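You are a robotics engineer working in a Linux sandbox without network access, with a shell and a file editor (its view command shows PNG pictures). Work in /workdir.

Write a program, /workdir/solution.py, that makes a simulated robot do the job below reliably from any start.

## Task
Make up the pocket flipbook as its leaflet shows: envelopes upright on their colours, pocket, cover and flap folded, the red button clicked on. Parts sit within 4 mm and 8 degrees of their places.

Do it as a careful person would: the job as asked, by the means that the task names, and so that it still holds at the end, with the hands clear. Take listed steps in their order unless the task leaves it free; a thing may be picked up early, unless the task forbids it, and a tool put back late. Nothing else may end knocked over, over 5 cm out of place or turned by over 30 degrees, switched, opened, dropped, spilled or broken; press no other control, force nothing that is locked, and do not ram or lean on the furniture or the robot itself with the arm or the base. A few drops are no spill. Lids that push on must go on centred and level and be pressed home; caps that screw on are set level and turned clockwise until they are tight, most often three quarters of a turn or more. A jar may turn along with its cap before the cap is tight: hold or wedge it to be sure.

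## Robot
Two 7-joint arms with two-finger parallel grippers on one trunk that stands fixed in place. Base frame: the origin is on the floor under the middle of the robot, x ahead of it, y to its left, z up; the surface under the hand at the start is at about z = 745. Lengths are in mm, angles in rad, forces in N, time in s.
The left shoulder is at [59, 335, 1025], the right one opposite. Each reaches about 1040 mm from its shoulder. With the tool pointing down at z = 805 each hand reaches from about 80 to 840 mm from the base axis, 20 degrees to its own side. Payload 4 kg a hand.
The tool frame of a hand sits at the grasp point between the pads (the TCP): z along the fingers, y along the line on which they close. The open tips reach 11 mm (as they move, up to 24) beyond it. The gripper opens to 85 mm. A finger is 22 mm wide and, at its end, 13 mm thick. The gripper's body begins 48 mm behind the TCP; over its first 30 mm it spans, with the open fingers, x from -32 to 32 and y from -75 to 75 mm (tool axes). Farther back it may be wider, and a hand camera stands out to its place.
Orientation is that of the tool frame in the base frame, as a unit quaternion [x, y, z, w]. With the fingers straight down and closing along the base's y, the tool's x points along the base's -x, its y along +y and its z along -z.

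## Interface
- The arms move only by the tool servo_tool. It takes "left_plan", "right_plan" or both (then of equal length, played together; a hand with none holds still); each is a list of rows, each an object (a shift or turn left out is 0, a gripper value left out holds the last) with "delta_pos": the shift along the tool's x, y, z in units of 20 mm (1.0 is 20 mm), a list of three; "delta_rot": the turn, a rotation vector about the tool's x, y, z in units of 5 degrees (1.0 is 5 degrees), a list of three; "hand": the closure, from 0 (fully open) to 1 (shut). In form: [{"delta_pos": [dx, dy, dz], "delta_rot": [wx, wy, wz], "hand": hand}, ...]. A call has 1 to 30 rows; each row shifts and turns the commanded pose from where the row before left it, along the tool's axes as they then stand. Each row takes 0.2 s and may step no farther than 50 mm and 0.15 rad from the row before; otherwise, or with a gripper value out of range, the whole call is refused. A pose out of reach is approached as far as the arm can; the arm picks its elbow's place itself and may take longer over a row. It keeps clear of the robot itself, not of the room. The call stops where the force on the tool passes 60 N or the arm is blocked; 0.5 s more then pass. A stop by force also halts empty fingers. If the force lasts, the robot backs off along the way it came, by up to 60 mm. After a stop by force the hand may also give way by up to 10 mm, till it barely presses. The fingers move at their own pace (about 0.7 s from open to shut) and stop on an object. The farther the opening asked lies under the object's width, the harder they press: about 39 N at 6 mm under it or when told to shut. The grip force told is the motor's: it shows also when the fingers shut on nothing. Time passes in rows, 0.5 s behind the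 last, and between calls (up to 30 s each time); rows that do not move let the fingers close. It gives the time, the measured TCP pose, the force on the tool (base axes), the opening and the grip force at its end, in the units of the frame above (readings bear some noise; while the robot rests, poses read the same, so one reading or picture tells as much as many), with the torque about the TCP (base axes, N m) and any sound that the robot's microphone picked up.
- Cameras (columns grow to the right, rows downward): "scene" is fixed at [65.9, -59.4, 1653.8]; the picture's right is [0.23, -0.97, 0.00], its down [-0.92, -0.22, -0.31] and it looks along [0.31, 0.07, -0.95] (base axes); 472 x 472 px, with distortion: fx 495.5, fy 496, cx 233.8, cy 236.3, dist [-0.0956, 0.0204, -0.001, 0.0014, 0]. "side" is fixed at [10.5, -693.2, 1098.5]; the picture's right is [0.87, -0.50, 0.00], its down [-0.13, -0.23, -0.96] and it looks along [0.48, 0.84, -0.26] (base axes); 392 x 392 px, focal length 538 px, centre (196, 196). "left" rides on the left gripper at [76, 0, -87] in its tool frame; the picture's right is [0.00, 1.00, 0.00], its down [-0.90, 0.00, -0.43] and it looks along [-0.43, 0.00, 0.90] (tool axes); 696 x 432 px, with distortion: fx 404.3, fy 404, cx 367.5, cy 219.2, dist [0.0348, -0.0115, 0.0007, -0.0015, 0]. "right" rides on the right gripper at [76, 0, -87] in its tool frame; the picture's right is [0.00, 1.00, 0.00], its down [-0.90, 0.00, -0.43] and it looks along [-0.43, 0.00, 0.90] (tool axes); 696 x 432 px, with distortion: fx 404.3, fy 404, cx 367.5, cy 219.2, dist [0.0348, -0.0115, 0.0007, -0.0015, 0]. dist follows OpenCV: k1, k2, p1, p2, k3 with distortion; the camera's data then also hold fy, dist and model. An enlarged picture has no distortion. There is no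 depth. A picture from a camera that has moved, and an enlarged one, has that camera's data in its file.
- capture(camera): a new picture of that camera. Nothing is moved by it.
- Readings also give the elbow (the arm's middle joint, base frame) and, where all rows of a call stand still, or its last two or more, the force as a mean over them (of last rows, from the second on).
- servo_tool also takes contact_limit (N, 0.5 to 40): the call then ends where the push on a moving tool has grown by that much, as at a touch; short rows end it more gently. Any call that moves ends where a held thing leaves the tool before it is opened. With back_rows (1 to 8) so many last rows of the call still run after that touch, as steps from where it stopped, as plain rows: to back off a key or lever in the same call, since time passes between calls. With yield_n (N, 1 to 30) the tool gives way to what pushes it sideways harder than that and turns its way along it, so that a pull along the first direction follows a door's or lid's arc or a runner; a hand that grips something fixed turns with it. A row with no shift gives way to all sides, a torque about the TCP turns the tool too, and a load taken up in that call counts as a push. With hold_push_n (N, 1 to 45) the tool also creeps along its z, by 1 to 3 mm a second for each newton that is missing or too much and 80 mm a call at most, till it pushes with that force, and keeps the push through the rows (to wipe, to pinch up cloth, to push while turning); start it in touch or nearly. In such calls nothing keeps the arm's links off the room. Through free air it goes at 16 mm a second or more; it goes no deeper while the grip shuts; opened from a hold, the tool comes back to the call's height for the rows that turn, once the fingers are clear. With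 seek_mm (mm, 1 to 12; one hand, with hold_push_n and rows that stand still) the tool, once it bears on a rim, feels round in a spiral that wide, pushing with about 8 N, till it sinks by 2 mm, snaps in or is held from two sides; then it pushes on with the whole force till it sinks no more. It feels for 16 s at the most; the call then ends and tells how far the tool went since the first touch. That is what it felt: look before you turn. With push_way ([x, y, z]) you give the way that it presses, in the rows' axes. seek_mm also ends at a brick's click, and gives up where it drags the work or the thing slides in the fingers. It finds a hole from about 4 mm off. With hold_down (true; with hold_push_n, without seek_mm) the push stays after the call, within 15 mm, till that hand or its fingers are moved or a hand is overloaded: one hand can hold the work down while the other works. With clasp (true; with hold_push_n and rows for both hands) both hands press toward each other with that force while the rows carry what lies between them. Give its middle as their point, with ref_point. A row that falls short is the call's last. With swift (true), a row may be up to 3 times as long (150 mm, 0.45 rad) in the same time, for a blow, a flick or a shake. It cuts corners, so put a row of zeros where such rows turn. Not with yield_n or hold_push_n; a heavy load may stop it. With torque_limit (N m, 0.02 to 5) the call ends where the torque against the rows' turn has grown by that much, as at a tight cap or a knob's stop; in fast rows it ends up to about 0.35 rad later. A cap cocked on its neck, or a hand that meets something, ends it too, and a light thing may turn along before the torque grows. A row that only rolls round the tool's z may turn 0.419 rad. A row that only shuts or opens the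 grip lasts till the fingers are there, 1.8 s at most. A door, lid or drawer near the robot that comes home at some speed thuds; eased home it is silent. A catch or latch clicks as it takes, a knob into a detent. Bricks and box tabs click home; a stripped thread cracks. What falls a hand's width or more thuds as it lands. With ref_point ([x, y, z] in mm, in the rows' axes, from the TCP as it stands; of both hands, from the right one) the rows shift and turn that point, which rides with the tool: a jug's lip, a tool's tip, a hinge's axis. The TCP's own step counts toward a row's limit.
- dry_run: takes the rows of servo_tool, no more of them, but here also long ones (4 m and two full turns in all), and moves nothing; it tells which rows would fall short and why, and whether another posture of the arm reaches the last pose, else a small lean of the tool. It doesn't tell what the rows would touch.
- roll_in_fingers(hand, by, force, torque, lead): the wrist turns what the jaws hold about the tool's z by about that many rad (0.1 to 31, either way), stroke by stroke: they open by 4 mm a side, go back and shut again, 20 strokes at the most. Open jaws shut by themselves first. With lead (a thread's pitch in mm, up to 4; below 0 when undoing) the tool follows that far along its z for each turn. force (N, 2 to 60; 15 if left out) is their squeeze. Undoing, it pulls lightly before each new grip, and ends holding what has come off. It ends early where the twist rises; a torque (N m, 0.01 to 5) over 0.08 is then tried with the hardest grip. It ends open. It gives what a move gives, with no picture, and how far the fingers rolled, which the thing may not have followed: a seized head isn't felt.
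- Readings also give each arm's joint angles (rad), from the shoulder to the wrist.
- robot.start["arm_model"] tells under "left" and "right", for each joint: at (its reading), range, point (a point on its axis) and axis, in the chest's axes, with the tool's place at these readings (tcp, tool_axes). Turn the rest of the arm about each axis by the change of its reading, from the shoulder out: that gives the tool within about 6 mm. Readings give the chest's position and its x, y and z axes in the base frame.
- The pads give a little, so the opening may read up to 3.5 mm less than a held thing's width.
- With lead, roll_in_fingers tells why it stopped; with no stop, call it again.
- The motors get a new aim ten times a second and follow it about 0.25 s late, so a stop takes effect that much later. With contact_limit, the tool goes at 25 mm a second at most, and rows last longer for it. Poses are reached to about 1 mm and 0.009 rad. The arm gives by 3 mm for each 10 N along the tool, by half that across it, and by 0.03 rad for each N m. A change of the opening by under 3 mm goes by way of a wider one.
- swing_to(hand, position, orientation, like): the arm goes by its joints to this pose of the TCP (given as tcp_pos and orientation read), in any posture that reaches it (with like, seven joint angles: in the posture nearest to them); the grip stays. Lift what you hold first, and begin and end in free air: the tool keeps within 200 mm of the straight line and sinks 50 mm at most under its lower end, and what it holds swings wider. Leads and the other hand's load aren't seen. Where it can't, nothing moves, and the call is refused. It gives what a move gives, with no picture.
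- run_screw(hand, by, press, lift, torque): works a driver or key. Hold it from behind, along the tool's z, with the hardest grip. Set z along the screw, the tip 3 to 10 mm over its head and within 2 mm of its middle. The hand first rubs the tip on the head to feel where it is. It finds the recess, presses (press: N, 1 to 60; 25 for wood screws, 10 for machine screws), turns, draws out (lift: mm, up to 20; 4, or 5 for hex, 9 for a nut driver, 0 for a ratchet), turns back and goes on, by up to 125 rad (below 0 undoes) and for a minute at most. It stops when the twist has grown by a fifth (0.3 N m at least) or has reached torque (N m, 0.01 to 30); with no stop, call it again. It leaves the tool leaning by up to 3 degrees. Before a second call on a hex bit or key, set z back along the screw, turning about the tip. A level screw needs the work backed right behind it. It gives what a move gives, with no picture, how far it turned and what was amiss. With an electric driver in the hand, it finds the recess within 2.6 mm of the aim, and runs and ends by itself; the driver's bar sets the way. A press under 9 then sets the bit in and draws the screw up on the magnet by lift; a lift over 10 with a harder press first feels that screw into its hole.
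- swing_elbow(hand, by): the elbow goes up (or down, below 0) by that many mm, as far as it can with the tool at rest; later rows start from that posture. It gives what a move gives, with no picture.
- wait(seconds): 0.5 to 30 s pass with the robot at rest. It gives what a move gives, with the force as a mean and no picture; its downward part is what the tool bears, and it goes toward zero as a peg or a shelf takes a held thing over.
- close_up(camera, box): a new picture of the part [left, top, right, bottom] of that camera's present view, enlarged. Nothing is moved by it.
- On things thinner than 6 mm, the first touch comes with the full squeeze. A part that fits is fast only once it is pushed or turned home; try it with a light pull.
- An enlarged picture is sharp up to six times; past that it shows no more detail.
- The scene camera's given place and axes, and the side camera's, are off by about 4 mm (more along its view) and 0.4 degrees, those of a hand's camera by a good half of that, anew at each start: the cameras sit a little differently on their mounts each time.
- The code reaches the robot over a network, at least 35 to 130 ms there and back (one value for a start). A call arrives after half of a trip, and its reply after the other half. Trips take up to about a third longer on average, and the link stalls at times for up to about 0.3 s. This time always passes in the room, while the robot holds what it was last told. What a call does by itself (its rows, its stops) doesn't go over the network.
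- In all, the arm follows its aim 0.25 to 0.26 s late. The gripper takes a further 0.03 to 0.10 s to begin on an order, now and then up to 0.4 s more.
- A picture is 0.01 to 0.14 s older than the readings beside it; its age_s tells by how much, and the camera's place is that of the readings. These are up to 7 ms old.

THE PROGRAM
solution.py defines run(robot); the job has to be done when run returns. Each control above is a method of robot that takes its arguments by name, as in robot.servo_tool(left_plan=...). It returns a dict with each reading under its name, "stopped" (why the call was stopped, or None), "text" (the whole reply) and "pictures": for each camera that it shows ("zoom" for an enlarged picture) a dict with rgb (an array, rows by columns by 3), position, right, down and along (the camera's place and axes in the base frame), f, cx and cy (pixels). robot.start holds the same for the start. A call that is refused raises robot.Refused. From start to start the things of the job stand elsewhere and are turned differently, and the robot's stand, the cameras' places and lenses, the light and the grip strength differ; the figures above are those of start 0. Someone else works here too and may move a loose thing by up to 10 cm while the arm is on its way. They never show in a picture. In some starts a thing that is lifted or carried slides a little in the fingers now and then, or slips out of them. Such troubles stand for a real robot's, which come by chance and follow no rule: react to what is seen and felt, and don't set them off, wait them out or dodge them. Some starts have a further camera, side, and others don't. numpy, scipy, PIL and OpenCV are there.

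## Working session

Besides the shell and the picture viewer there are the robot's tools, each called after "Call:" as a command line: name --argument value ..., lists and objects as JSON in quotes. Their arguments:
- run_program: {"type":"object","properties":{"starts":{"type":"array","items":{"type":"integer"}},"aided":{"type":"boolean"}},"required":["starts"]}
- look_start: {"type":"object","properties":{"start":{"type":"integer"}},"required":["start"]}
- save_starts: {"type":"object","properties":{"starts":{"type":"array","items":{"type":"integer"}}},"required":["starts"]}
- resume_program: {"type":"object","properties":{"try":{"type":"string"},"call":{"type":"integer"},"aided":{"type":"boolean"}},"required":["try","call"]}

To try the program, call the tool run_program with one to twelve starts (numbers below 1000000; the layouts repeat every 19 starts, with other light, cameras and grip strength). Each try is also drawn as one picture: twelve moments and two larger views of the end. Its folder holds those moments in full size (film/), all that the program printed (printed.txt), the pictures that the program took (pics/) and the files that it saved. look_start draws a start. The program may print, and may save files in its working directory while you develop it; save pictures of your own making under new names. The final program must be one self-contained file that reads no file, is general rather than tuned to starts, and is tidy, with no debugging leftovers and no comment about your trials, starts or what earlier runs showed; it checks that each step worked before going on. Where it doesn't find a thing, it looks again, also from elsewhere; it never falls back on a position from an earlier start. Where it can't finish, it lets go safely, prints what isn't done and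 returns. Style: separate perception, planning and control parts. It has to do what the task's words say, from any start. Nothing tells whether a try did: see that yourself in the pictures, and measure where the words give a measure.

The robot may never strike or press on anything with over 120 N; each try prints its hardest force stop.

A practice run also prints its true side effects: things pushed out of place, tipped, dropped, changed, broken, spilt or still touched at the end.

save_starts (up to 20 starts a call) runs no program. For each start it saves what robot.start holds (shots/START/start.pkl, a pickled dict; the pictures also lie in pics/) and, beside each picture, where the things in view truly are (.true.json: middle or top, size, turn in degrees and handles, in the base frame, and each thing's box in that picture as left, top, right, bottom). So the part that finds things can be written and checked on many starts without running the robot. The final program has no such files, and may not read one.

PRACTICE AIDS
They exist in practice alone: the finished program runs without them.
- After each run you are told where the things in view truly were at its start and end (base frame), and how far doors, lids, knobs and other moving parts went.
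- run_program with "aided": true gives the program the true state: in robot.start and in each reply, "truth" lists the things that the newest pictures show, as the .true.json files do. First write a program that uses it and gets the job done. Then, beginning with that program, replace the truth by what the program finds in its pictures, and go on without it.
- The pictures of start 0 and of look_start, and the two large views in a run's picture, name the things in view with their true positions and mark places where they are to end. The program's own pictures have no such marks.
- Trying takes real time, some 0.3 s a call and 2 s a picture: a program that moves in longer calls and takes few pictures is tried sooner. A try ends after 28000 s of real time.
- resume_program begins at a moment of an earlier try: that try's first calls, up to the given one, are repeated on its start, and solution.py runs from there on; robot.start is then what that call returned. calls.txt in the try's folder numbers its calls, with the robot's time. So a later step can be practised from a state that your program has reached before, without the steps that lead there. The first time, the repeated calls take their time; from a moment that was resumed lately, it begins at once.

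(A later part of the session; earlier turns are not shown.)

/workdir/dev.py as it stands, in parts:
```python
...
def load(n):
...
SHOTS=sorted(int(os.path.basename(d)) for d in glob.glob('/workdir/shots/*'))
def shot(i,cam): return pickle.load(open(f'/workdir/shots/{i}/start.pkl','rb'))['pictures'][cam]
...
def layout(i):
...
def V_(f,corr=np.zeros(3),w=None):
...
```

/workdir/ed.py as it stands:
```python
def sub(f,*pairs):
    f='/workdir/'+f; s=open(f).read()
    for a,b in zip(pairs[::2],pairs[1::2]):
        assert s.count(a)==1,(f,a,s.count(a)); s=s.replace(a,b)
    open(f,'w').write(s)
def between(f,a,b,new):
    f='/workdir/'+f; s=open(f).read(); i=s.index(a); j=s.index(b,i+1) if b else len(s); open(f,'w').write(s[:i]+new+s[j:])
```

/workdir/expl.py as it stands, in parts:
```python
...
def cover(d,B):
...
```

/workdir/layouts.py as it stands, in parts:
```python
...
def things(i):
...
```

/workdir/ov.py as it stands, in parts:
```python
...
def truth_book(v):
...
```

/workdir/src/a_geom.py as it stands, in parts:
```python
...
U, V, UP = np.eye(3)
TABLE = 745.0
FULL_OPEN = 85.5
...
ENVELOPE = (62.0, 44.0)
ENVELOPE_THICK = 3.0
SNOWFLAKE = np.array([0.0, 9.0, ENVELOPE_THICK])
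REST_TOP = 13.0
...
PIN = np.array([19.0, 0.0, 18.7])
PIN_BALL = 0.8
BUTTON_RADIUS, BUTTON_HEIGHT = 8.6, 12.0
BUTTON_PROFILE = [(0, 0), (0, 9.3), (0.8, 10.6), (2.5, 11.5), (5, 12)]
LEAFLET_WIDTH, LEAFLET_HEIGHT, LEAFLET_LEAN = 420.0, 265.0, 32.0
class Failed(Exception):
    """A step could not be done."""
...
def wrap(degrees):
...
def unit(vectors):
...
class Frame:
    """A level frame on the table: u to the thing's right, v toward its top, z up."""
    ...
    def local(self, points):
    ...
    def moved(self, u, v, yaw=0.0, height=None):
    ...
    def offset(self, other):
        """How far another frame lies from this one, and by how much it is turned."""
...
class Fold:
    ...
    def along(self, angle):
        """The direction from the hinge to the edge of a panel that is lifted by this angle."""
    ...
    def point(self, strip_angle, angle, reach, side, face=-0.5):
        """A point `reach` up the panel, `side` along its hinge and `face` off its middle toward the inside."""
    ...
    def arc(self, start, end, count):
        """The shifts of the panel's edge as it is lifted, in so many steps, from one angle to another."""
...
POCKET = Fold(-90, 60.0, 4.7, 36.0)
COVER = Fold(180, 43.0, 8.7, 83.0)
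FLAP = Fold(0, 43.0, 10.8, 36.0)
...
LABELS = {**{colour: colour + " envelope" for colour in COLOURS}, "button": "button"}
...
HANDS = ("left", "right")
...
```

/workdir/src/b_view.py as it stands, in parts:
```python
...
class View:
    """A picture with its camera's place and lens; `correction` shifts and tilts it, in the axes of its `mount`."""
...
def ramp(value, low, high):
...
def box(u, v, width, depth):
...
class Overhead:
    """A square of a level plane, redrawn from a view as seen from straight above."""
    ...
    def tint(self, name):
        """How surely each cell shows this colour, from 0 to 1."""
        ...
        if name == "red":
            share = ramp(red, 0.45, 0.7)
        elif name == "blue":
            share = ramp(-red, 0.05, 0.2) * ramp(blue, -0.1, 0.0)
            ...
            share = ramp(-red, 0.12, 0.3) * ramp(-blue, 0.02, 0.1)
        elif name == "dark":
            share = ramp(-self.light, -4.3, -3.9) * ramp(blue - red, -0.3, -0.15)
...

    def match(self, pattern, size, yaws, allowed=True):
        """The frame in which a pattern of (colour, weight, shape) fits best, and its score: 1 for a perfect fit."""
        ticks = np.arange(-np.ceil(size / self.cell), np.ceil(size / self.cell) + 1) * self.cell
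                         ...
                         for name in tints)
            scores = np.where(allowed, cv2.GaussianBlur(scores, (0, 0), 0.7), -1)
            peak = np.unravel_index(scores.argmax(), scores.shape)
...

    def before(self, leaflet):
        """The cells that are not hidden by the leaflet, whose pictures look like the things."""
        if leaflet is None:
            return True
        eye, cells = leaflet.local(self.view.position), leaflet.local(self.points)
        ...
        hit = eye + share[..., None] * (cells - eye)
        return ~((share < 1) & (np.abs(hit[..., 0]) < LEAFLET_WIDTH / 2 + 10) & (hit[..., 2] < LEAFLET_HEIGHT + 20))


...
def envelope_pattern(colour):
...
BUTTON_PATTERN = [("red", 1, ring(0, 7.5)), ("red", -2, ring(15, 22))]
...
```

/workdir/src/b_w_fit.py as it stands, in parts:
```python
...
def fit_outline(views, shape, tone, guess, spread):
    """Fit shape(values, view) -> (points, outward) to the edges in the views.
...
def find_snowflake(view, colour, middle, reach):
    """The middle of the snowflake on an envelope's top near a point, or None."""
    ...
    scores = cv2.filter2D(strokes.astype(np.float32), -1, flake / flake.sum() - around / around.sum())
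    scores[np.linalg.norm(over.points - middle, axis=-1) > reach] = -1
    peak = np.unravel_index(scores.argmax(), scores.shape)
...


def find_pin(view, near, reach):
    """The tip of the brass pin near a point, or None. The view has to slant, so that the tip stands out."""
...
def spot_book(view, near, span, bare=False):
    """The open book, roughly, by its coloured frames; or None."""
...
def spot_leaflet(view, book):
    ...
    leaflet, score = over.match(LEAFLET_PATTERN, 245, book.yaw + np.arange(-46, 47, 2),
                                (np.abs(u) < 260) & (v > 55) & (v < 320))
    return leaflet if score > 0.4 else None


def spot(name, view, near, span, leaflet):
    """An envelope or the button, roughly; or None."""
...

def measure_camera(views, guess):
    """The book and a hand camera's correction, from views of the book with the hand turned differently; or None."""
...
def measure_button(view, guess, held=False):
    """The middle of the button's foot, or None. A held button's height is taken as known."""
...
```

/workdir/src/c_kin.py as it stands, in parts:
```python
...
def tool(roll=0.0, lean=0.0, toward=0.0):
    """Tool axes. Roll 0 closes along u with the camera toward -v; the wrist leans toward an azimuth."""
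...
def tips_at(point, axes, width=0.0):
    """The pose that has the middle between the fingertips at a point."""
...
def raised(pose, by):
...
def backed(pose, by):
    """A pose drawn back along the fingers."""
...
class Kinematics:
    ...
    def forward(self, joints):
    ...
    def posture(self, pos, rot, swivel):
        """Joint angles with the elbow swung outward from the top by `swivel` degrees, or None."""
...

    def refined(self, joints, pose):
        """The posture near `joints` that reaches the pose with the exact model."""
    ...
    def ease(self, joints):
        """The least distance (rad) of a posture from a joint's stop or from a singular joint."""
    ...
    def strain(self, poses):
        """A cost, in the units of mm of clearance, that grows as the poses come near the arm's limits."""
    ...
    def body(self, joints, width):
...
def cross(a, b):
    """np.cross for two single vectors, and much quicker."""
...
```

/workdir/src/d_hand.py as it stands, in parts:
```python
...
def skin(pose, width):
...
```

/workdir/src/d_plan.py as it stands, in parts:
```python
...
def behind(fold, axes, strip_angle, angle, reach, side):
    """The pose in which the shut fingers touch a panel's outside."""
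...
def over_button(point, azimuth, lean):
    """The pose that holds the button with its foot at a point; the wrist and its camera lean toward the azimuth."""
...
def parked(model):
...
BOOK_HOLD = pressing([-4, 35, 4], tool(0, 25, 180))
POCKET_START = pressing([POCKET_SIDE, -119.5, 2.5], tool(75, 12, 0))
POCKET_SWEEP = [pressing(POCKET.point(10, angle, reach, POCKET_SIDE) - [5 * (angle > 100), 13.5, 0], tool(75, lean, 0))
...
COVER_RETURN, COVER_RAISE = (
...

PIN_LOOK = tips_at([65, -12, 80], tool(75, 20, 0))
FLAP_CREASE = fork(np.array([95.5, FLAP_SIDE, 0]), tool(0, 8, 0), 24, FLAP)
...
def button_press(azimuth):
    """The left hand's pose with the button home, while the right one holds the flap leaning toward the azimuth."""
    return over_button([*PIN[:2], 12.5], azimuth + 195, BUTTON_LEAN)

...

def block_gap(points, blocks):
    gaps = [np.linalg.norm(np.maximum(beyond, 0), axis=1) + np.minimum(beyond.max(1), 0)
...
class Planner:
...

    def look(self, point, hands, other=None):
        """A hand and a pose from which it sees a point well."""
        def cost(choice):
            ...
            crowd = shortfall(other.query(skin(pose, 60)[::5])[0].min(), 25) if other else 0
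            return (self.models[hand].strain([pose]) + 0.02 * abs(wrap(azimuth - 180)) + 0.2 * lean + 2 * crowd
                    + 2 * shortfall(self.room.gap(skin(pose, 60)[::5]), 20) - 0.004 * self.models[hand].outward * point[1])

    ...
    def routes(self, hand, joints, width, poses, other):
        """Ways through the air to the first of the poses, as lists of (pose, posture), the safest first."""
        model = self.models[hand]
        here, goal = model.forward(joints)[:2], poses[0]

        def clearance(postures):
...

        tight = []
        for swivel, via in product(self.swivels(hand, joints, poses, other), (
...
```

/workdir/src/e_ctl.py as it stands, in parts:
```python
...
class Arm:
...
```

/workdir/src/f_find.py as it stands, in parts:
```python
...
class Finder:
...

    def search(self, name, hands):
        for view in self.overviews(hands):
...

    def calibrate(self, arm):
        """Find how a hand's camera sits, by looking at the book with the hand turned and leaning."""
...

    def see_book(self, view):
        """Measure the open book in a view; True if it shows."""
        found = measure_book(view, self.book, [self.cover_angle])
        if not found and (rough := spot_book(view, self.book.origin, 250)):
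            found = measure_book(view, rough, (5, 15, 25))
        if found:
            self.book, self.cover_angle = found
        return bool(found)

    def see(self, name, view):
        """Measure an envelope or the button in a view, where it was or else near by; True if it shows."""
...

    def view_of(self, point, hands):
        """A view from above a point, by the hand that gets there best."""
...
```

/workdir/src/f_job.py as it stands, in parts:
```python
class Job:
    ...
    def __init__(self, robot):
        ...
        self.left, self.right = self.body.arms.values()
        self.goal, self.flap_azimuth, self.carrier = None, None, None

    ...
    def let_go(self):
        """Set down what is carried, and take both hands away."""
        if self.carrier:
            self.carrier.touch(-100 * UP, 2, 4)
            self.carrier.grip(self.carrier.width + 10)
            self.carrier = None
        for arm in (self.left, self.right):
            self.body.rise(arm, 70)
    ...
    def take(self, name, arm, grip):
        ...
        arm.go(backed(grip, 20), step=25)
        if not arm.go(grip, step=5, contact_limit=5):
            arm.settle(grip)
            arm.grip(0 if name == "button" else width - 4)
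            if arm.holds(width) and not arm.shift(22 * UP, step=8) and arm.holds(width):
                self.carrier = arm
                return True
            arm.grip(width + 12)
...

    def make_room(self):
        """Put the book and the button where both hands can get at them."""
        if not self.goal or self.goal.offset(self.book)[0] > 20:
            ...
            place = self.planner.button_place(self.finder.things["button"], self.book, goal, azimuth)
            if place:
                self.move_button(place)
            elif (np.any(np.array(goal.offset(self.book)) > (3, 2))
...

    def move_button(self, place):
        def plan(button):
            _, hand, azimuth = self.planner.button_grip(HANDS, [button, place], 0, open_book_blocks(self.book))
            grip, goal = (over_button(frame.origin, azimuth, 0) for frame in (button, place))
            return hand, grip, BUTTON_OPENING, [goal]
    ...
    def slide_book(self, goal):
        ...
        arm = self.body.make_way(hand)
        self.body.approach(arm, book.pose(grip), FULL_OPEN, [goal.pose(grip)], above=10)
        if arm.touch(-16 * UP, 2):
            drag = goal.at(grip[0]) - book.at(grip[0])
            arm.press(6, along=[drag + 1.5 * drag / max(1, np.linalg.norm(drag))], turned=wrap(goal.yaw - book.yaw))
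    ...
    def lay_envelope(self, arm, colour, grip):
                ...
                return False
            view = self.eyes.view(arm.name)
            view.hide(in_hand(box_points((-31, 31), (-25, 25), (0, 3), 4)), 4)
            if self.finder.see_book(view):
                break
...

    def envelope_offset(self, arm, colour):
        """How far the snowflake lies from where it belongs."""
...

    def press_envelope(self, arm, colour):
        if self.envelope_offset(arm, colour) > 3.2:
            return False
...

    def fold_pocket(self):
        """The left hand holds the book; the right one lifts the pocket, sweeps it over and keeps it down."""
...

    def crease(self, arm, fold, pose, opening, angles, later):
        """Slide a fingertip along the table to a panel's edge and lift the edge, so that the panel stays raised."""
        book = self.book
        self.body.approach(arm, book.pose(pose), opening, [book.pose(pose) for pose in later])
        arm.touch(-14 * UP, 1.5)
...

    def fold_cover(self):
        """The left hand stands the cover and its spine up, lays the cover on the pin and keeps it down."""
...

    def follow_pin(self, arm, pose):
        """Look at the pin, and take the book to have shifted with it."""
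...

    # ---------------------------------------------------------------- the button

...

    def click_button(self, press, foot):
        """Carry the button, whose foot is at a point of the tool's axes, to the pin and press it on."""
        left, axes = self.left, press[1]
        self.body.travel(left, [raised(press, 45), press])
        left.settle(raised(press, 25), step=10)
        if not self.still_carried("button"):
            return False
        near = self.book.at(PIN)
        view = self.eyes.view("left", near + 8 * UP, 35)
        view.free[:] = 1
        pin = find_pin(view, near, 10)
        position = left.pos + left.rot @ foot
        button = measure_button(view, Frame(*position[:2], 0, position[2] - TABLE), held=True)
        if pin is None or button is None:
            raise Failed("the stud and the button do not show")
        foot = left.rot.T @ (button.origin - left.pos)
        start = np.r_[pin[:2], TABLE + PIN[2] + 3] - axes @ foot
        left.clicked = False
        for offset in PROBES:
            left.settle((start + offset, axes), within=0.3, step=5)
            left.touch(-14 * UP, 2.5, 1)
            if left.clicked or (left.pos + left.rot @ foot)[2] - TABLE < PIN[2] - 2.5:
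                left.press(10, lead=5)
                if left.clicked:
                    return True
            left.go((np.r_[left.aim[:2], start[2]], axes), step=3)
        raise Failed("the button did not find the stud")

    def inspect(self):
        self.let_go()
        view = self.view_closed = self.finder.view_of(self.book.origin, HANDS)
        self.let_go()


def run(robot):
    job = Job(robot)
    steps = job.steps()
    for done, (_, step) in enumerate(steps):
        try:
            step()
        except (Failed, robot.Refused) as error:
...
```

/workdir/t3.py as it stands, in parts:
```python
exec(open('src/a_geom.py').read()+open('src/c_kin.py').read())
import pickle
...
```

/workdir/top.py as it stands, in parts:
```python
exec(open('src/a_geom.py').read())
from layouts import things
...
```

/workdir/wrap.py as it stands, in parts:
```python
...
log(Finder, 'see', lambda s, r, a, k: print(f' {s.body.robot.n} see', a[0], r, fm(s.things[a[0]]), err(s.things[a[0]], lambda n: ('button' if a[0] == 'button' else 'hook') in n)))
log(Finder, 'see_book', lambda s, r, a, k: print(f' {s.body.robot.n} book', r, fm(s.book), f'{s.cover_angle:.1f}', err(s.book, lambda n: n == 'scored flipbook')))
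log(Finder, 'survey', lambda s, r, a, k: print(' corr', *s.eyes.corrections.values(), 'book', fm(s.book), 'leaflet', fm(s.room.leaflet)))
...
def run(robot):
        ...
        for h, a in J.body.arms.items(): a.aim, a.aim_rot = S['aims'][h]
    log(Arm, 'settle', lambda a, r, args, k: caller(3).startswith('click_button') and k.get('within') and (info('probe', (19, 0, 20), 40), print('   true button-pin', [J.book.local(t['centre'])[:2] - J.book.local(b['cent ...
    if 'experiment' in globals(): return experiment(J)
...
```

View /tmp/m.png

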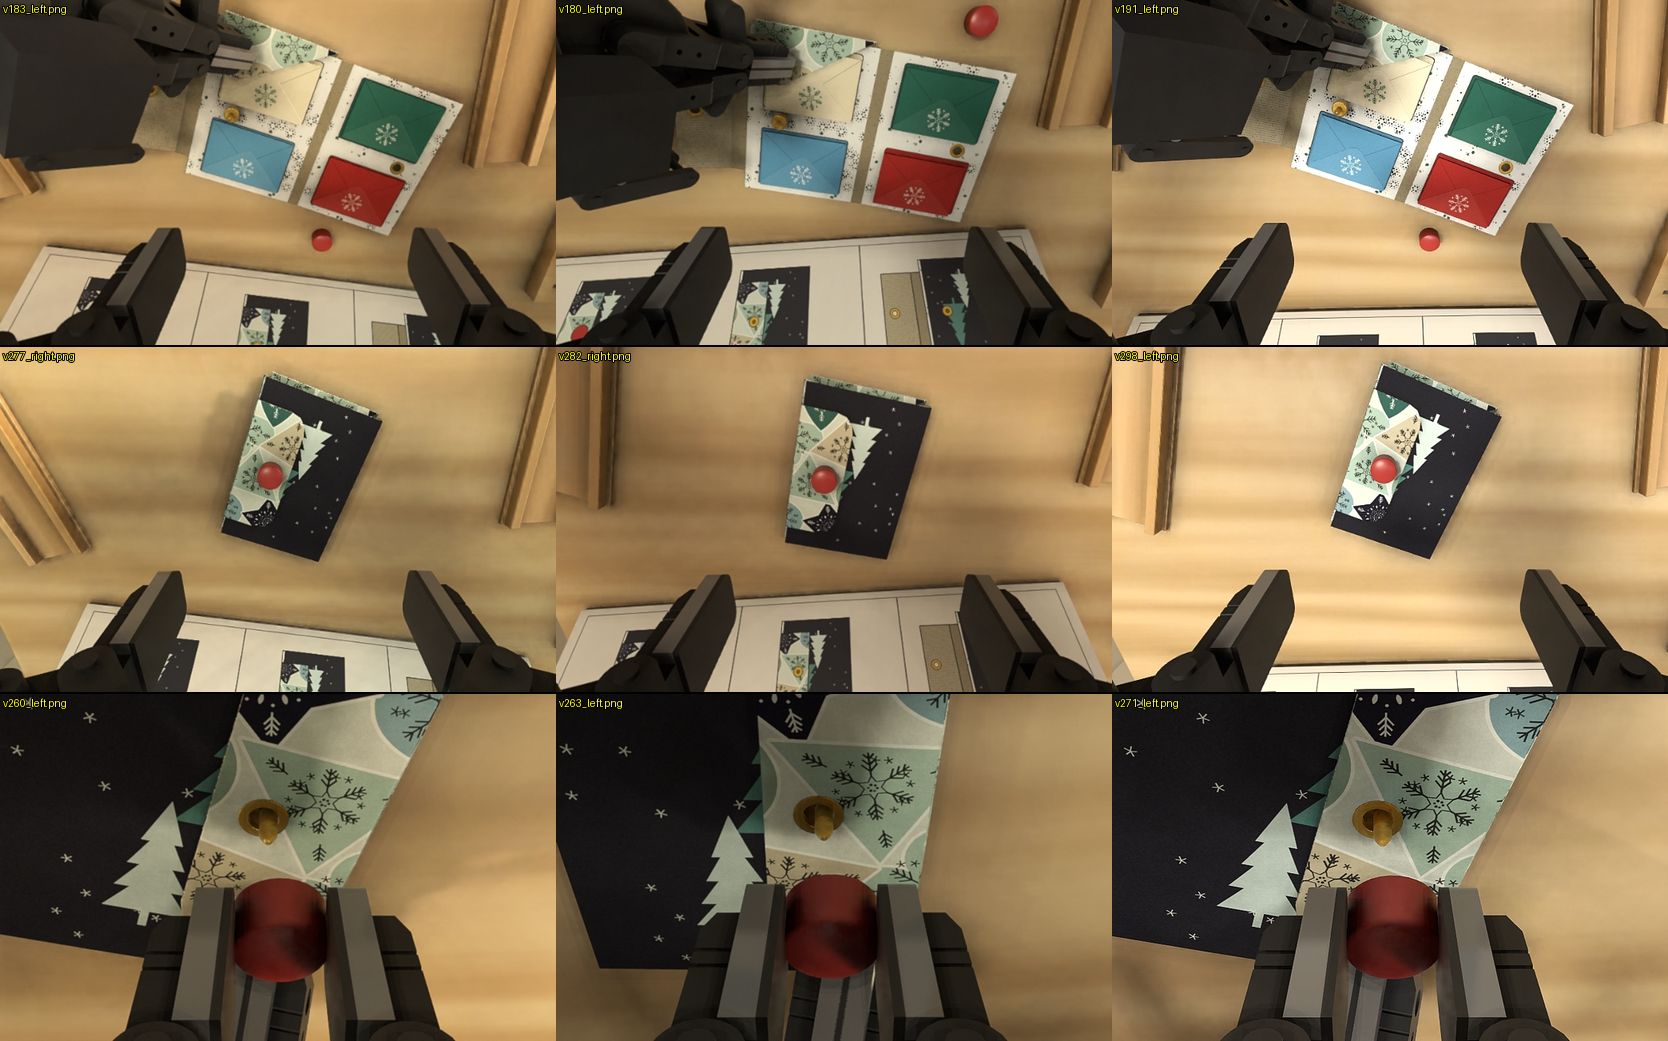

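```bash
cd /workdir; cp -r src old/src_052; cat > /tmp/e.py <<'E'
from ed import *
sub('src/b_view.py',
'''    def match(self, pattern, size, yaws, allowed=True):
        """The frame in which a pattern of (colour, weight, shape) fits best, and its score: 1 for a perfect fit."""''',
'''    def share(self, name, frame, shape):
        """How much of a shape in a frame, as far as it is seen, shows a colour."""
        inside = shape(*np.moveaxis(frame.local(self.points), -1, 0)[:2]) & self.seen
        return float(self.tint(name)[inside].sum() / max(inside.sum(), 20))

    def distance(self, point):
        return np.linalg.norm((self.points - point)[..., :2], axis=-1)

    def match(self, pattern, size, yaws, handicap=0.0):
        """The frame in which a pattern of (colour, weight, shape) fits best, and its score: 1 for a perfect fit."""''',
'''scores = np.where(allowed, cv2.GaussianBlur(scores, (0, 0), 0.7), -1)''','''scores = cv2.GaussianBlur(scores, (0, 0), 0.7) - handicap''',
'''            share = ramp(red, 0.45, 0.7)
''','''            share = cv2.morphologyEx(ramp(red, 0.45, 0.7), cv2.MORPH_CLOSE, np.ones((int(8 / self.cell) | 1,) * 2))
''',
'''        elif name == "dark":''','''        elif name == "mint":
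            share = ramp(-red, -0.02, 0.02)
        elif name == "dark":''',
'''    def before(self, leaflet):
        """The cells that are not hidden by the leaflet, whose pictures look like the things."""
        if leaflet is None:
            return True''','''    def behind(self, leaflet):
        """The cells that are hidden by the leaflet, whose pictures look like the things."""
        if leaflet is None:
            return False''',
'''return ~((share < 1) & (np.abs(hit[..., 0]) < LEAFLET_WIDTH / 2 + 10) & (hit[..., 2] < LEAFLET_HEIGHT + 20))''',
'''return (share < 1) & (np.abs(hit[..., 0]) < LEAFLET_WIDTH / 2 + 10) & (hit[..., 2] < LEAFLET_HEIGHT + 20)''')
sub('src/b_w_fit.py','(np.abs(u) < 260) & (v > 55) & (v < 320))','(np.abs(u) > 260) | (v < 55) | (v > 320))',
'scores[np.linalg.norm(over.points - middle, axis=-1) > reach] = -1','scores[over.distance(middle) > reach] = -1')
between('src/b_w_fit.py','def spot(name','def measure_camera','''def spot(name, view, near, span, leaflet, not_at=()):
    """An envelope or the button, roughly, and rather near a point than far from it; or None."""
    button = name == "button"
    over = Overhead(view, near, BUTTON_HEIGHT / 2 if button else REST_TOP, span, 2 if button else 2.5)
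    handicap = over.behind(leaflet) + 0.0008 * np.maximum(over.distance(near) - 200, 0)
    handicap += sum(over.distance(frame.origin) < 40 for frame in not_at)
    frame, score = (over.match(BUTTON_PATTERN, 22, [0], handicap) if button else
                    over.match(envelope_pattern(name), 55, range(-180, 0, 6), handicap))
    return frame if score > (0.45 if button else 0.55) else None


def measure_book(view, guess, cover_angle):
    """The open book and its cover's angle from its white outline, or None."""
    starts = [(guess, cover_angle)]
    if rough := spot_book(view, guess.origin, 250):
        starts += [(rough, angle) for angle in (4, 16)]
    starts += [(guess.moved(0, v), cover_angle) for v in (-6, 6)]
    best, best_share = None, 0.6
    for book, angle in starts:
        values, share = fit_outline([view], open_book_shape, paleness, [*book.origin[:2], book.yaw, angle],
                                    [10, 10, 5, 4])
        if share > best_share + 0.01:
            best, best_share = (Frame(*values[:3]), values[3]), share
    return best


def shows_pocket_folded(view, book):
    """Whether the pocket's printed outside lies over the cream envelope."""
    return Overhead(view, book.origin, 6, 70, 1).share("mint", book, box(0, -53, 36, 8)) > 0.25


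def shows_book_shut(view, book):
    """Whether the dark cover lies on the book, and the flap on the cover."""
    over = Overhead(view, book.origin, 10, 80, 1)
    return over.share("dark", book, box(-25, 0, 24, 100)) > 0.6 > 2 * over.share("dark", book, box(28, 0, 16, 50))


''')
E
python /tmp/e.py; cat > t16.py <<'E'
exec(open('/workdir/ov.py').read())
import sys
def sc(name,view,near,leaflet,not_at=()):
    button = name == "button"
    over = Overhead(view, near, 6 if button else REST_TOP, 400, 2 if button else 2.5)
    h = over.behind(leaflet) + 0.0008 * np.maximum(over.distance(near) - 200, 0)+sum(over.distance(f.origin) < 40 for f in not_at)
    return over.match(BUTTON_PATTERN, 22, [0], h) if button else over.match(envelope_pattern(name), 55, range(-180, 0, 6), h)
V_all=[(i,View(shot(i,'scene'),np.eye(3),np.zeros(5))) for i in SHOTS]+[(int(f.split('start')[1].split('/')[0]),V_(f[:-4])) for f in sorted(glob.glob('runs/05[12]*/v003_scene.pkl'))]
for i,v in V_all:
    L=layout(i); o=[]
    for n in LABELS:
        f,s=sc(n,v,L['book'].origin,L['leaflet']); f2,s2=sc(n,v,L['book'].origin,L['leaflet'],[f])
        o.append(f"{s:.2f}/{s2:.2f}{'!' if f.offset(L[n])[0]>25 else ' '}")
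    print(i,*o)
E
python t16.py
```

```text
0 0.90/0.30  0.94/0.58  0.88/0.28  0.89/0.27  0.98/0.53 
1 0.94/0.27  0.93/0.59  0.96/0.35  0.94/0.30  0.83/0.55 
2 0.95/0.26  0.93/0.56  0.95/0.32  0.93/0.26  0.96/0.52 
3 0.94/0.35  0.84/0.59  0.95/0.39  0.95/0.64  0.96/0.80 
4 0.91/0.31  0.93/0.59  0.91/0.35  0.95/0.53  0.72/0.52 
5 0.87/0.28  0.90/0.56  0.93/0.33  0.92/0.28  0.96/0.49 
6 0.94/0.28  0.93/0.60  0.50/0.30  0.95/0.58  0.88/0.47 
7 0.95/0.30  0.91/0.58  0.93/0.54  0.92/0.26  0.90/0.48 
8 0.93/0.25  0.95/0.57  0.94/0.29  0.95/0.24  0.91/0.51 
9 0.94/0.31  0.95/0.68  0.52/0.33  0.90/0.50  0.87/0.53 
10 0.95/0.28  0.95/0.59  0.95/0.34  0.95/0.60  0.78/0.53 
11 0.92/0.27  0.94/0.62  0.95/0.37  0.94/0.28  0.89/0.43 
12 0.96/0.52  0.95/0.57  0.79/0.55  0.91/0.48  0.88/0.50 
13 0.95/0.28  0.96/0.59  0.93/0.39  0.93/0.29  0.80/0.44 
14 0.73/0.30  0.92/0.59  0.96/0.32  0.95/0.31  0.72/0.58 
15 0.94/0.32  0.94/0.60  0.96/0.34  0.94/0.59  0.92/0.47 
16 0.93/0.21  0.95/0.54  0.95/0.33  0.94/0.23  0.85/0.52 
17 0.93/0.22  0.93/0.53  0.95/0.35  0.96/0.26  0.89/0.47 
18 0.93/0.23  0.93/0.55  0.93/0.28  0.91/0.22  0.82/0.41 
19 0.92/0.31  0.96/0.59  0.94/0.34  0.95/0.32  0.96/0.50 
38 0.91/0.28  0.95/0.59  0.95/0.35  0.95/0.32  0.95/0.50 
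101 0.91/0.26  0.92/0.61  0.63/0.30  0.91/0.43  0.94/0.55 
102 0.95/0.26  0.94/0.60  0.94/0.34  0.92/0.26  0.90/0.57 
103 0.96/0.29  0.95/0.57  0.96/0.33  0.94/0.28  0.93/0.53 
1004 0.96/0.30  0.94/0.56  0.93/0.32  0.92/0.27  0.94/0.50 
1005 0.93/0.24  0.95/0.56  0.96/0.33  0.94/0.27  0.76/0.59 
20006 0.93/0.24  0.89/0.56  0.95/0.33  0.93/0.25  0.74/0.57 
12 0.96/0.52  0.95/0.57  0.94/0.55  0.91/0.48  0.89/0.50 
3 0.94/0.36  0.84/0.70  0.95/0.39  0.95/0.67  0.96/0.51 
5 0.87/0.28  0.90/0.57  0.93/0.33  0.92/0.28  0.96/0.49 
13 0.95/0.28  0.96/0.59  0.93/0.41  0.93/0.29  0.78/0.45 
16 0.93/0.21  0.95/0.54  0.95/0.33  0.94/0.23  0.85/0.55 
22 0.91/0.66  0.86/0.69  0.96/0.75  0.96/0.66  0.93/0.51 
31 0.95/0.58  0.96/0.64  0.89/0.61  0.87/0.51  0.85/0.50 
4 0.90/0.31  0.93/0.59  0.96/0.36  0.95/0.53  0.71/0.54 
7 0.95/0.28  0.93/0.58  0.93/0.54  0.92/0.25  0.90/0.48 
```

```bash
cd /workdir; cat > t17.py <<'E'
exec(open('/workdir/ov.py').read())
import re,sys
from multiprocessing import Pool
def one(f):
    v=V_(f); T=truth_book(v); p=load(f)
    if T is None: return
    rng=np.random.default_rng(len(f)+int(f.split('/v')[1][:3])); out=[]
    t=time.time()
    for k in range(2):
        g=T.moved(*rng.uniform(-9,9,2),rng.uniform(-4,4)); r=measure_book(v,g,5)
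        out.append(r and (*T.local(r[0].origin)[:2],wrap(r[0].yaw-T.yaw)))
    over=Overhead(v,T.origin,6,70,1)
    return f,out,over.share("mint", T, box(0, -53, 36, 8)),(time.time()-t)/2
fs=[]
for lg in sorted(glob.glob('runs/05[12]*/log.txt')):
    for n in re.findall(r'^ (\d+) book ',open(lg).read(),re.M): fs+=[x[:-4] for x in glob.glob(lg[:-7]+f'v{int(n):03d}_*.pkl')]
cv2.setNumThreads(1)
with Pool(6) as P: R=[r for r in P.map(one,fs) if r]
E=np.array([o for r in R for o in r[1] if o]); print(len(R),len(E),E.mean(0),E.std(0),np.abs(E).max(0),np.mean([r[3] for r in R]))
for f,o,m,t in R:
    if any(x is None or np.abs(x).max()>2 for x in o) or m>0.05: print(f,np.round([x or (99,)*3 for x in o],1).tolist(),round(m,2))
for f in ['runs/052_start31/v277_right','runs/052_start16/v282_right','runs/052_start7/v298_left']:
    v=V_(f); b=Frame(*load(f)['book']); over=Overhead(v,b.origin,10,80,1)
    m=measure_button(v,b.moved(*PIN[:2],0,12.7))
    print(over.share("dark", b, box(-25, 0, 24, 100)),over.share("dark", b, box(28, 0, 16, 50)), m and b.local(m.origin))
E
nproc; python t17.py
```

```text
2
48 82 [-0.1   0.15 -0.05] [0.66 0.57 0.35] [1.31 1.26 0.61] 3.951051833728949
runs/052_start13/v055_right [[-0.2, 0.4, -0.4], [-0.2, 0.4, -0.4]] 0.09
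runs/052_start13/v066_right [[-0.6, 0.6, -0.4], [-0.6, 0.6, -0.4]] 0.16
runs/052_start13/v077_right [[-0.1, 0.6, -0.1], [-0.1, 0.6, -0.1]] 0.38
runs/052_start13/v092_left [[1.1, 0.9, 0.0], [99.0, 99.0, 99.0]] 0.06
runs/052_start13/v120_left [[0.2, 0.9, -0.0], [0.2, 0.9, -0.0]] 0.06
runs/052_start13/v149_right [[99, 99, 99], [99, 99, 99]] 0.0
runs/052_start13/v157_right [[-0.4, 0.3, -0.2], [-0.4, 0.3, -0.2]] 0.23
runs/052_start13/v187_right [[99, 99, 99], [99, 99, 99]] 0.0
runs/052_start13/v242_left [[1.2, 1.0, -0.4], [1.2, 1.0, -0.4]] 1.0
runs/052_start16/v056_left [[99, 99, 99], [99, 99, 99]] 0.0
runs/052_start16/v108_right [[0.6, -1.3, 0.2], [99.0, 99.0, 99.0]] 0.0
runs/052_start16/v180_left [[-0.8, 0.7, 0.3], [-0.8, 0.7, 0.3]] 0.92
runs/052_start22/v098_left [[99, 99, 99], [99, 99, 99]] 0.0
runs/052_start22/v121_left [[99.0, 99.0, 99.0], [-0.7, -0.2, 0.1]] 0.0
runs/052_start31/v059_left [[99.0, 99.0, 99.0], [-0.2, -0.3, 0.3]] 0.0
runs/052_start31/v087_left [[99.0, 99.0, 99.0], [-0.5, -0.0, 0.3]] 0.0
runs/052_start31/v111_right [[0.2, 0.7, 0.4], [99.0, 99.0, 99.0]] 0.0
runs/052_start31/v183_left [[-0.2, -0.8, 0.3], [-0.2, -0.8, 0.3]] 0.83
runs/052_start7/v070_left [[-1.3, 0.2, -0.2], [-1.3, 0.2, -0.2]] 0.43
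runs/052_start7/v135_right [[0.7, 0.5, -0.5], [0.7, 0.5, -0.5]] 0.25
runs/052_start7/v170_left [[-0.7, -0.0, -0.4], [-0.7, -0.0, -0.4]] 0.24
runs/052_start7/v191_left [[-1.3, -0.3, -0.4], [-1.3, -0.3, -0.4]] 0.97
0.9767912801106771 0.00015320015304228838 [19.28 -2.24 12.7 ]
0.9703318277994791 0.0 [18.22 -1.76 12.7 ]
0.79815829023812 0.0 [17.77 -3.47 12.7 ]
```

```bash
cd /workdir; cat > /tmp/a.py <<'E'
exec(open('/workdir/ov.py').read())
import re
for lg in sorted(glob.glob('runs/05[12]*/log.txt')):
    o=[]
    for n in re.findall(r'^ (\d+) book ',open(lg).read(),re.M)[-4:]:
        for x in glob.glob(lg[:-7]+f'v{int(n):03d}_*.pkl'):
            v=V_(x[:-4]); T=truth_book(v)
            if not T: continue
            over=Overhead(v,T.origin,6,70,1); u,w,_=np.moveaxis(T.local(over.points),-1,0)
            a=box(0,-53,36,8)(u,w)&over.seen; b=box(-10,0,36,8)(u,w)&over.seen
            o.append(f'{n}: {np.median(over.red[a])-np.median(over.red[b]):.3f} ({np.median(over.red[b]):.2f},{a.sum()},{b.sum()})')
    print(lg[5:16],*o)
E
python /tmp/a.py 2>/dev/null
```

```text
052_start13 197: 0.046 (0.02,288,133) 207: 0.041 (0.02,288,289) 219: 0.040 (0.02,288,289) 242: -0.120 (0.01,176,289)
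052_start16 136: 0.656 (-0.55,289,128) 145: 0.040 (0.07,289,129) 158: 0.041 (0.07,289,291) 180: -0.119 (0.04,227,291)
052_start22 98: -1.080 (1.16,288,69) 106: 0.027 (0.04,234,289) 121: -0.042 (0.12,288,127) 129: 0.033 (0.05,288,289)
052_start31 136: 0.682 (-0.61,288,132) 146: 0.038 (0.03,288,131) 160: 0.022 (0.03,288,287) 183: -0.109 (0.06,222,287)
052_start4/
052_start7/ 151: 0.619 (-0.56,289,109) 159: 0.026 (0.03,289,124) 170: 0.009 (0.00,289,287) 191: -0.105 (0.01,199,287)
```

```bash
cd /workdir; cat > /tmp/e.py <<'E'
from ed import *
between('src/b_view.py','    def share(self','    def distance','''    def within(self, frame, shape):
        """The cells of a shape in a frame that are seen."""
        return shape(*np.moveaxis(frame.local(self.points), -1, 0)[:2]) & self.seen

''')
sub('src/b_view.py','''        elif name == "mint":
            share = ramp(-red, -0.02, 0.02)
''','')
between('src/b_w_fit.py','def shows_pocket_folded','def measure_camera','''def shows_pocket_folded(view, book):
    """Whether the pocket's greenish outside lies over the cream envelope."""
    over = Overhead(view, book.origin, 6, 70, 1)
    pocket, paper = (over.red[over.within(book, box(u, v, 36, 8))] for u, v in ((0, -53), (-10, 0)))
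    return min(len(pocket), len(paper)) > 30 and np.median(pocket) < np.median(paper) - 0.04


def shows_book_shut(view, book):
    """Whether the dark cover lies on the book, and the pale flap on the cover."""
    over = Overhead(view, book.origin, 10, 80, 1)
    cover, flap = (over.tint("dark")[over.within(book, part)] for part in (box(-25, 0, 24, 100), box(30, 0, 18, 50)))
    return min(len(cover), len(flap)) > 30 and cover.mean() > 0.5 and flap.mean() < 0.3


''')
sub('src/b_w_fit.py','for angle in (4, 16)]','for angle in (4, 16, 30)]')
sub('src/c_kin.py','''    def refined(self''','''    def swivel(self, joints):
        """The swivel of the elbow in a posture."""
        _, _, points, _ = self.forward(joints)
        line, upper = unit(points[5] - self.shoulder), points[3] - self.shoulder
        top = unit(UP - line * line[2])
        return np.degrees(np.arctan2(self.outward * cross(top, line) @ upper, top @ upper))

    def refined(self''')
between('src/d_plan.py','        tight = []',None,'''        tight, now, park = [], model.swivel(joints), parked(model)
        for swivel in self.swivels(hand, joints, poses, other):
            off, over = (backed(here, 90), now), (raised(goal, 90), swivel)
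            for via in ([], [over], [off], [off, over], [off, (park, now), (park, swivel), over]):
                stops = via + [(goal, swivel)]
                postures = [joints] + [model.posture(*pose, angle) for pose, angle in stops]
                if all(model.ease(posture) > -0.2 for posture in postures[1:]):
                    way = [(pose, model.refined(posture, pose)) for (pose, _), posture in zip(stops, postures[1:])]
                    gap = clearance(np.vstack([np.linspace(a, b, int(np.abs(b - a).max() / 0.15) + 3)
                                               for a, b in zip(postures, postures[1:])]))
                    if gap >= np.clip(clearance([joints, postures[-1]]) - 2, 3, 15):
                        yield way
                    elif gap > 0:
                        tight.append((gap, way))
        yield from (way for _, way in sorted(tight, key=lambda item: -item[0]))
''')
sub('src/d_plan.py','''def block_gap(''','''def envelope_blocks(envelopes):
    return [(Frame(*envelope.origin[:2], envelope.yaw), ENVELOPE[0] / 2, ENVELOPE[1] / 2, envelope.height + ENVELOPE_THICK)
            for envelope in envelopes]


def block_gap(''',
'''    def look(self, point, hands, other=None):
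        """A hand and a pose from which it sees a point well."""''','''    def look(self, point, hands, side, other=None):
        """A hand and a pose from which it sees a point well, rather with the camera toward an azimuth than not."""''',
'''            return (self.models[hand].strain([pose]) + 0.02 * abs(wrap(azimuth - 180)) + 0.2 * lean + 2 * crowd
                    + 2 * shortfall(self.room.gap(skin(pose, 60)[::5]), 20) - 0.004 * self.models[hand].outward * point[1])''',
'''            model = self.models[hand]
            return (model.strain([pose]) + 0.02 * abs(wrap(azimuth - side)) + 0.2 * lean + 2 * crowd
                    + 2 * shortfall(self.room.gap(skin(pose, 60)[::5]), 20) - 0.004 * model.outward * point[1])''')

between('src/f_find.py','    def search(self','    def calibrate','''    def guesses(self, name, hands):
        """Where a thing may be: where it was, then wherever something like it shows; no place more than twice."""
        tried = [self.things[name]] if self.things[name] else []
        yield from list(tried)
        for view in self.overviews(hands):
            for _ in range(2):
                refuted = [place for place in tried if sum(place.offset(other)[0] < 30 for other in tried) > 1]
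                if thing := spot(name, view, self.book.origin, 400, self.room.leaflet, refuted):
                    tried.append(thing)
                    yield thing

''')
between('src/f_find.py','    def see_book','    def see(self','''    def see_book(self, view):
        """Measure the open book in a view; True if it shows."""
        found = measure_book(view, self.book, self.cover_angle)
        if found:
            self.book, self.cover_angle = found
        return bool(found)

''')
between('src/f_find.py','    def view_of',None,'''    def still_there(self, name, view):
        """Whether a view from close by shows the thing where it was measured."""
        thing = self.things[name]
        if name == "button":
            found = measure_button(view, thing)
            return bool(found) and found.offset(thing)[0] < 4
        found = find_snowflake(view, name, thing.at(SNOWFLAKE), 8)
        return found is not None and np.linalg.norm(found - thing.at(SNOWFLAKE)) < 4

    def view_of(self, point, hands, attempt=0):
        """A view from above a point, by the hand that gets there best; from another side at each attempt."""
        holder = self.body.beside(self.body.arms[hands[0]]) if len(hands) == 1 else None
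        hand, pose = self.body.planner.look(point, hands, (180, 225, 135, 270, 90)[attempt % 5], holder)
        self.body.travel(self.body.make_way(hand, hands), [pose], FULL_OPEN)
        return self.eyes.view(hand)

    def views_of_book(self, hands):
        return (self.view_of(self.book.at([-30, 0, 0]), hands, attempt) for attempt in range(3))

    def find_book(self):
        if not any(map(self.see_book, self.views_of_book(HANDS))):
            self.book = self.search_book()
            if not any(map(self.see_book, self.views_of_book(HANDS))):
                raise Failed("the book does not show clearly")

    def find(self, name, hands=HANDS):
        for attempt, guess in enumerate(self.guesses(name, hands)):
            self.things[name] = guess
            if self.see(name, self.view_of(guess.origin, hands, attempt)):
                return
        raise Failed(f"the {LABELS[name]} was not found")
''')

J='src/f_job.py'
sub(J,'self.goal, self.flap_azimuth, self.carrier = None, None, None','self.goal, self.flap_azimuth, self.carrier, self.taken_at = None, None, None, None',
'''        """Set down what is carried, and take both hands away."""
        if self.carrier:
            self.carrier.touch(-100 * UP, 2, 4)
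            self.carrier.grip(self.carrier.width + 10)
            self.carrier = None
''','''        """Put back what is carried, and take both hands away."""
        if self.carrier:
            with suppress(Failed):
                self.body.approach(self.carrier, self.taken_at, None)
            self.carrier.touch(-100 * UP, 2, 4)
            self.release(self.carrier.width + 10)
''',
'''        if not arm.go(grip, step=5, contact_limit=5):
''','''        if self.finder.still_there(name, self.eyes.view(arm.name)) and not arm.go(grip, step=5, contact_limit=3):
''',
'                self.carrier = arm\n','                self.carrier, self.taken_at = arm, grip\n',
'''    def make_room(self):
        """Put the book and the button where both hands can get at them."""''','''    def make_room(self, insist=False):
        """Put the book and the button where both hands can get at them. A hemmed-in button waits, unless it can't."""''',
'''            if place:
                self.move_button(place)''','''            if place and (insist or self.staging_grip(self.finder.things["button"], place)[0] < 10):
                self.move_button(place)''',
'''    def move_button(self, place):
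        def plan(button):
            _, hand, azimuth = self.planner.button_grip(HANDS, [button, place], 0, open_book_blocks(self.book))
''','''    def staging_grip(self, button, place):
        waiting = [thing for thing in self.finder.things.values() if thing.height == REST_TOP]
        return self.planner.button_grip(HANDS, [button, place], 0,
                                        open_book_blocks(self.book) + envelope_blocks(waiting))

    def move_button(self, place):
        def plan(button):
            _, hand, azimuth = self.staging_grip(button, place)
''',
'''        self.body.approach(arm, book.pose(grip), FULL_OPEN, [goal.pose(grip)], above=10)
        if arm.touch(-16 * UP, 2):
''','''        self.body.approach(arm, book.pose(grip), FULL_OPEN, [goal.pose(grip)], above=22)
        self.finder.see_book(self.eyes.view(hand))
        if book.offset(self.book)[0] < 5 and arm.touch(-28 * UP, 2):
''')
between(J,'    def envelope_offset','    def press_envelope','''    def envelope_offset(self, colour, view):
        """How far the snowflake lies from where it belongs."""
        wanted = self.slot(colour).at(SNOWFLAKE)
        snowflake = find_snowflake(view, colour, wanted, 12)
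        return np.inf if snowflake is None else np.linalg.norm(snowflake - wanted)

''')
sub(J,'''        if self.envelope_offset(arm, colour) > 3.2:''','''        view = self.eyes.view(arm.name)
        self.finder.see_book(view)
        if self.envelope_offset(colour, view) > 3.2:''')
between(J,'    def fold_pocket','    def crease','''    def way(self, poses):
        return [self.book.pose(pose) for pose in poses]

    def fold_pocket(self):
        """The left hand holds the book; the right one folds the pocket and keeps it down."""
        for _ in range(3):
            self.finder.find("button")
            self.finder.find_book()
            self.make_room(insist=True)
            self.body.approach(self.body.make_way("left"), self.book.pose(BOOK_HOLD), 0, above=12)
            if self.envelope_offset("cream", self.eyes.view("left")) < 6:
                self.left.hold(22, 20)
                self.sweep_pocket()
                self.left.shift(10 * UP, step=2)
                for view in self.finder.views_of_book(["left"]):
                    if self.finder.see_book(view) and shows_pocket_folded(view, self.book):
                        return
            self.let_go()
        raise Failed("the pocket did not fold over")

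    def sweep_pocket(self):
        """Lift the pocket's edge with the side of a fingertip, and push the pocket over."""
        book, right = self.book, self.right
        self.body.approach(right, book.pose(POCKET_START), 0, self.way([POCKET_HOLD, FLAP_HOLD]))
        right.settle(book.pose(POCKET_START), step=4)
        if right.touch(16 * book.v, 2, 1):
            right.press(2.5, book.v, POCKET.arc(20, 50, 3) @ book.rot.T, lead=2)
        right.follow(self.way(POCKET_SWEEP), step=5)
        right.hold(25)

''')
sub(J,'self.body.approach(arm, book.pose(pose), opening, [book.pose(pose) for pose in later])','self.body.approach(arm, book.pose(pose), opening, self.way(later))')
between(J,'    def fold_cover','    def follow_pin','''    def land(self, arm, way, force, height):
        """Lay a raised panel down with the shut fingers, and seat it on the pin; True if that was done."""
        for _ in range(2):
            arm.follow(way, step=2.5, contact_limit=3)
            arm.aim_rot = way[-1][1]
            if self.seat(arm, force, height):
                return True
            arm.follow(way[-3::-1], step=3)
        return False

    def fold_cover(self):
        """The left hand stands the cover and its spine up, lays the cover on the pin and keeps it down."""
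        left, right = self.left, self.right
        self.pinch_cover()
        left.follow(self.way(SPINE_BEND), step=3)
        right.shift(12 * UP, step=3)
        right.go(self.book.pose(raised(POCKET_TIP_HOLD, 8)), step=4)
        right.hold(14)
        left.grip(40)
        left.go(backed((left.aim, left.aim_rot), 46), step=10)
        left.follow(self.way(COVER_ROUND), step=12, width=0)
        left.follow(self.way(COVER_SWEEP), step=5, contact_limit=2.5)
        right.shift(5 * UP, step=2)
        right.follow(self.way(POCKET_LEAVE), step=4)
        right.hold(14, 24)
        if not self.land(left, self.way(COVER_LAND), 8, 11.5):
            raise Failed("the cover's hole did not go on the stud")
        left.press(12, stay=True)

    def pinch_cover(self):
        """Get a finger under the cover, raise it, and take it between the fingers."""
        left = self.left
        for _ in range(3):
            if self.finder.cover_angle < 15:
                self.crease(left, COVER, COVER_CREASE, 64, (self.finder.cover_angle, 74), [COVER_FORK, COVER_HOLD])
                left.shift(10 * self.book.rot @ COVER.along(70), step=4)
            else:
                self.body.approach(left, self.book.pose(COVER_RETURN[0]), 50, self.way([COVER_FORK, COVER_HOLD]))
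            left.follow(self.way(COVER_RETURN), step=15, width=50)
            left.follow(self.way(COVER_RAISE), step=5, contact_limit=5)
            left.grip(0)
            if left.width > 3:
                return
            self.body.rise(left, 100)
            any(map(self.finder.see_book, self.finder.views_of_book(["left"])))
        raise Failed("the cover did not come between the fingers")

    def fold_flap(self):
        """The right hand stands the flap and its wing up, lays the flap on the pin and keeps it down."""
        right, sweep = self.right, flap_sweep(self.flap_azimuth)
        for _ in range(3):
            right.shift(10 * UP, step=3)
            self.follow_pin()
            self.raise_flap()
            self.body.approach(right, self.book.pose(sweep[0]), 0, self.way(sweep[1:]))
            right.settle(self.book.pose(sweep[0]), step=10)
            if self.land(right, self.way(flap_landing(self.flap_azimuth)), 6, 15.5) \\
                    and shows_book_shut(self.eyes.view("left"), self.book):
                right.press(8, stay=True)
                self.left.shift(12 * UP, step=3)
                return
        raise Failed("the flap's hole did not go on the stud")

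    def raise_flap(self):
        right = self.right
        self.crease(right, FLAP, FLAP_CREASE, 24, (8, 70), [FLAP_FORK])
        right.follow(self.way([raised(FLAP_FORK, 22), FLAP_FORK]), step=15, width=36)
        right.settle(self.book.pose(FLAP_FORK))
        right.follow(self.way(FLAP_RAISE), step=2.5, contact_limit=6)
        right.go(backed((right.aim, right.aim_rot), 45), step=8)

''')
between(J,'    def follow_pin','    # ---------------------------------------------------------------- the button','''    def follow_pin(self):
        """Look at the pin, and take the book to have shifted with it."""
        near = self.book.at(PIN)
        for pose in self.way(PIN_LOOKS):
            self.body.travel(self.right, [pose], 50)
            pin = find_pin(self.eyes.view("right", near), near, 10)
            if pin is not None:
                self.finder.book = Frame(*(self.book.origin + pin - near)[:2], self.book.yaw)
                return
        raise Failed("the stud does not show")

''')
sub('src/d_plan.py','PIN_LOOK = tips_at([65, -12, 80], tool(75, 20, 0))','PIN_LOOKS = [tips_at([u, v, 80], tool(roll, 20, 0)) for u, v, roll in ((65, -12, 75), (60, -35, 50), (80, -12, 75))]')
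between(J,'    def click_button','def run(','''    def click_button(self, press, foot):
        """Carry the button, whose foot is at a point of the tool's axes, to the pin and press it on."""
        left, axes = self.left, press[1]
        self.body.travel(left, [raised(press, 45), press])
        for height in (25, 32, 20):
            left.settle(raised(press, height), step=10)
            if not self.still_carried("button"):
                return False
            near, position = self.book.at(PIN), left.pos + left.rot @ foot
            view = self.eyes.view("left", near + 8 * UP, 35)
            view.free[:] = 1
            pin = find_pin(view, near, 10)
            button = measure_button(view, Frame(*position[:2], 0, position[2] - TABLE), held=True)
            if pin is not None and button:
                foot = left.rot.T @ (button.origin - left.pos)
                return self.feel_for_pin((np.r_[pin[:2], TABLE + PIN[2] + 3] - axes @ foot, axes), foot)
        raise Failed("the stud and the button do not show")

    def feel_for_pin(self, start, foot):
        """Let the button down at one spot after another round a pose, and press where it sinks; True at the click."""
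        left = self.left
        left.clicked = False
        for offset in PROBES:
            left.settle((start[0] + offset, start[1]), within=0.3, step=5)
            left.touch(-14 * UP, 2.5, 1)
            if left.clicked or (left.pos + left.rot @ foot)[2] - TABLE < PIN[2] - 2.5:
                left.press(10, lead=5)
                if left.clicked:
                    return True
            left.go((np.r_[left.aim[:2], start[0][2]], start[1]), step=3)
            if not self.still_carried("button"):
                return False
        raise Failed("the button did not find the stud")

    def inspect(self):
        """With the hands off, see that the book stays shut and the button on its pin."""
        self.let_go()
        seat = self.book.moved(*PIN[:2], 0, BUTTON_SEAT)
        for view in self.finder.views_of_book(HANDS):
            button = measure_button(view, seat)
            if button and button.offset(seat)[0] < 10 and shows_book_shut(view, self.book):
                return self.let_go()
        raise Failed("the book does not show shut and buttoned")


''')
sub('src/a_geom.py','BUTTON_RADIUS, BUTTON_HEIGHT = 8.6, 12.0','BUTTON_RADIUS, BUTTON_HEIGHT, BUTTON_SEAT = 8.6, 12.0, 12.6')
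sub('src/d_plan.py','[*PIN[:2], 12.5]','[*PIN[:2], BUTTON_SEAT]')
sub('wrap.py',"caller(3).startswith('click_button')","caller(3).startswith('feel_for_pin')",
"log(Finder, 'see_book'","""log(Finder, 'still_there', lambda s, r, a, k: r or print(f' {s.body.robot.n} NOT still there', a[0]))
log(Job, 'envelope_offset', lambda s, r, a, k: print(f' offset {r:.1f}'))
for n in ('shows_pocket_folded', 'shows_book_shut'):
    globals()[n] = (lambda f, n: lambda *a: (r := f(*a), print('  ', n, r))[0])(globals()[n], n)
log(Finder, 'see_book'""")
E
python /tmp/e.py && cat > /tmp/a.py <<'E'
exec(open('/workdir/ov.py').read())
S,P,book,things,J=state('052_start13',9)
L,R=P.models['left'],P.models['right']
other=cKDTree(R.body(J['right'],0))
press=book.pose(button_press(S['az']))
grip=over_button(things['button'].origin,135,BUTTON_LEAN)
pos,rot=L.forward(J['left'])[:2]
here=backed((pos,rot),(TABLE+50-skin((pos,rot),0)[:,2].min())/-rot[2,2])
j0=L.refined(L.refined(J['left'],here),here)
print(L.swivel(j0),j0,L.posture(*here,L.swivel(j0)))
for w in P.routes('left',j0,29,[backed(grip,75),grip,press],other): print(len(w),w[-1][1])
E
python /tmp/a.py; python build.py dev
```

```text
63.56069824811941 [-0.09  1.23 -1.23  1.53  0.75  0.86  2.25] [-0.12  1.21 -1.26  1.56  0.76  0.87  2.23]
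5 [ 1.01  0.64  0.58  1.83 -0.77  0.58 -2.32]
5 [ 0.83  0.6   0.3   1.82 -0.48  0.49 -2.56]
3 [ 0.62  0.59 -0.    1.81 -0.11  0.44 -2.89]
3 [ 0.83  0.6   0.3   1.82 -0.48  0.49 -2.56]
2 [ 0.62  0.59 -0.    1.81 -0.11  0.44 -2.89]
5 [ 0.62  0.59 -0.    1.81 -0.11  0.44 -2.89]
3 [ 1.01  0.64  0.58  1.83 -0.77  0.58 -2.32]
2 [ 0.62  0.59 -0.    1.81 -0.11  0.44 -2.89]
```

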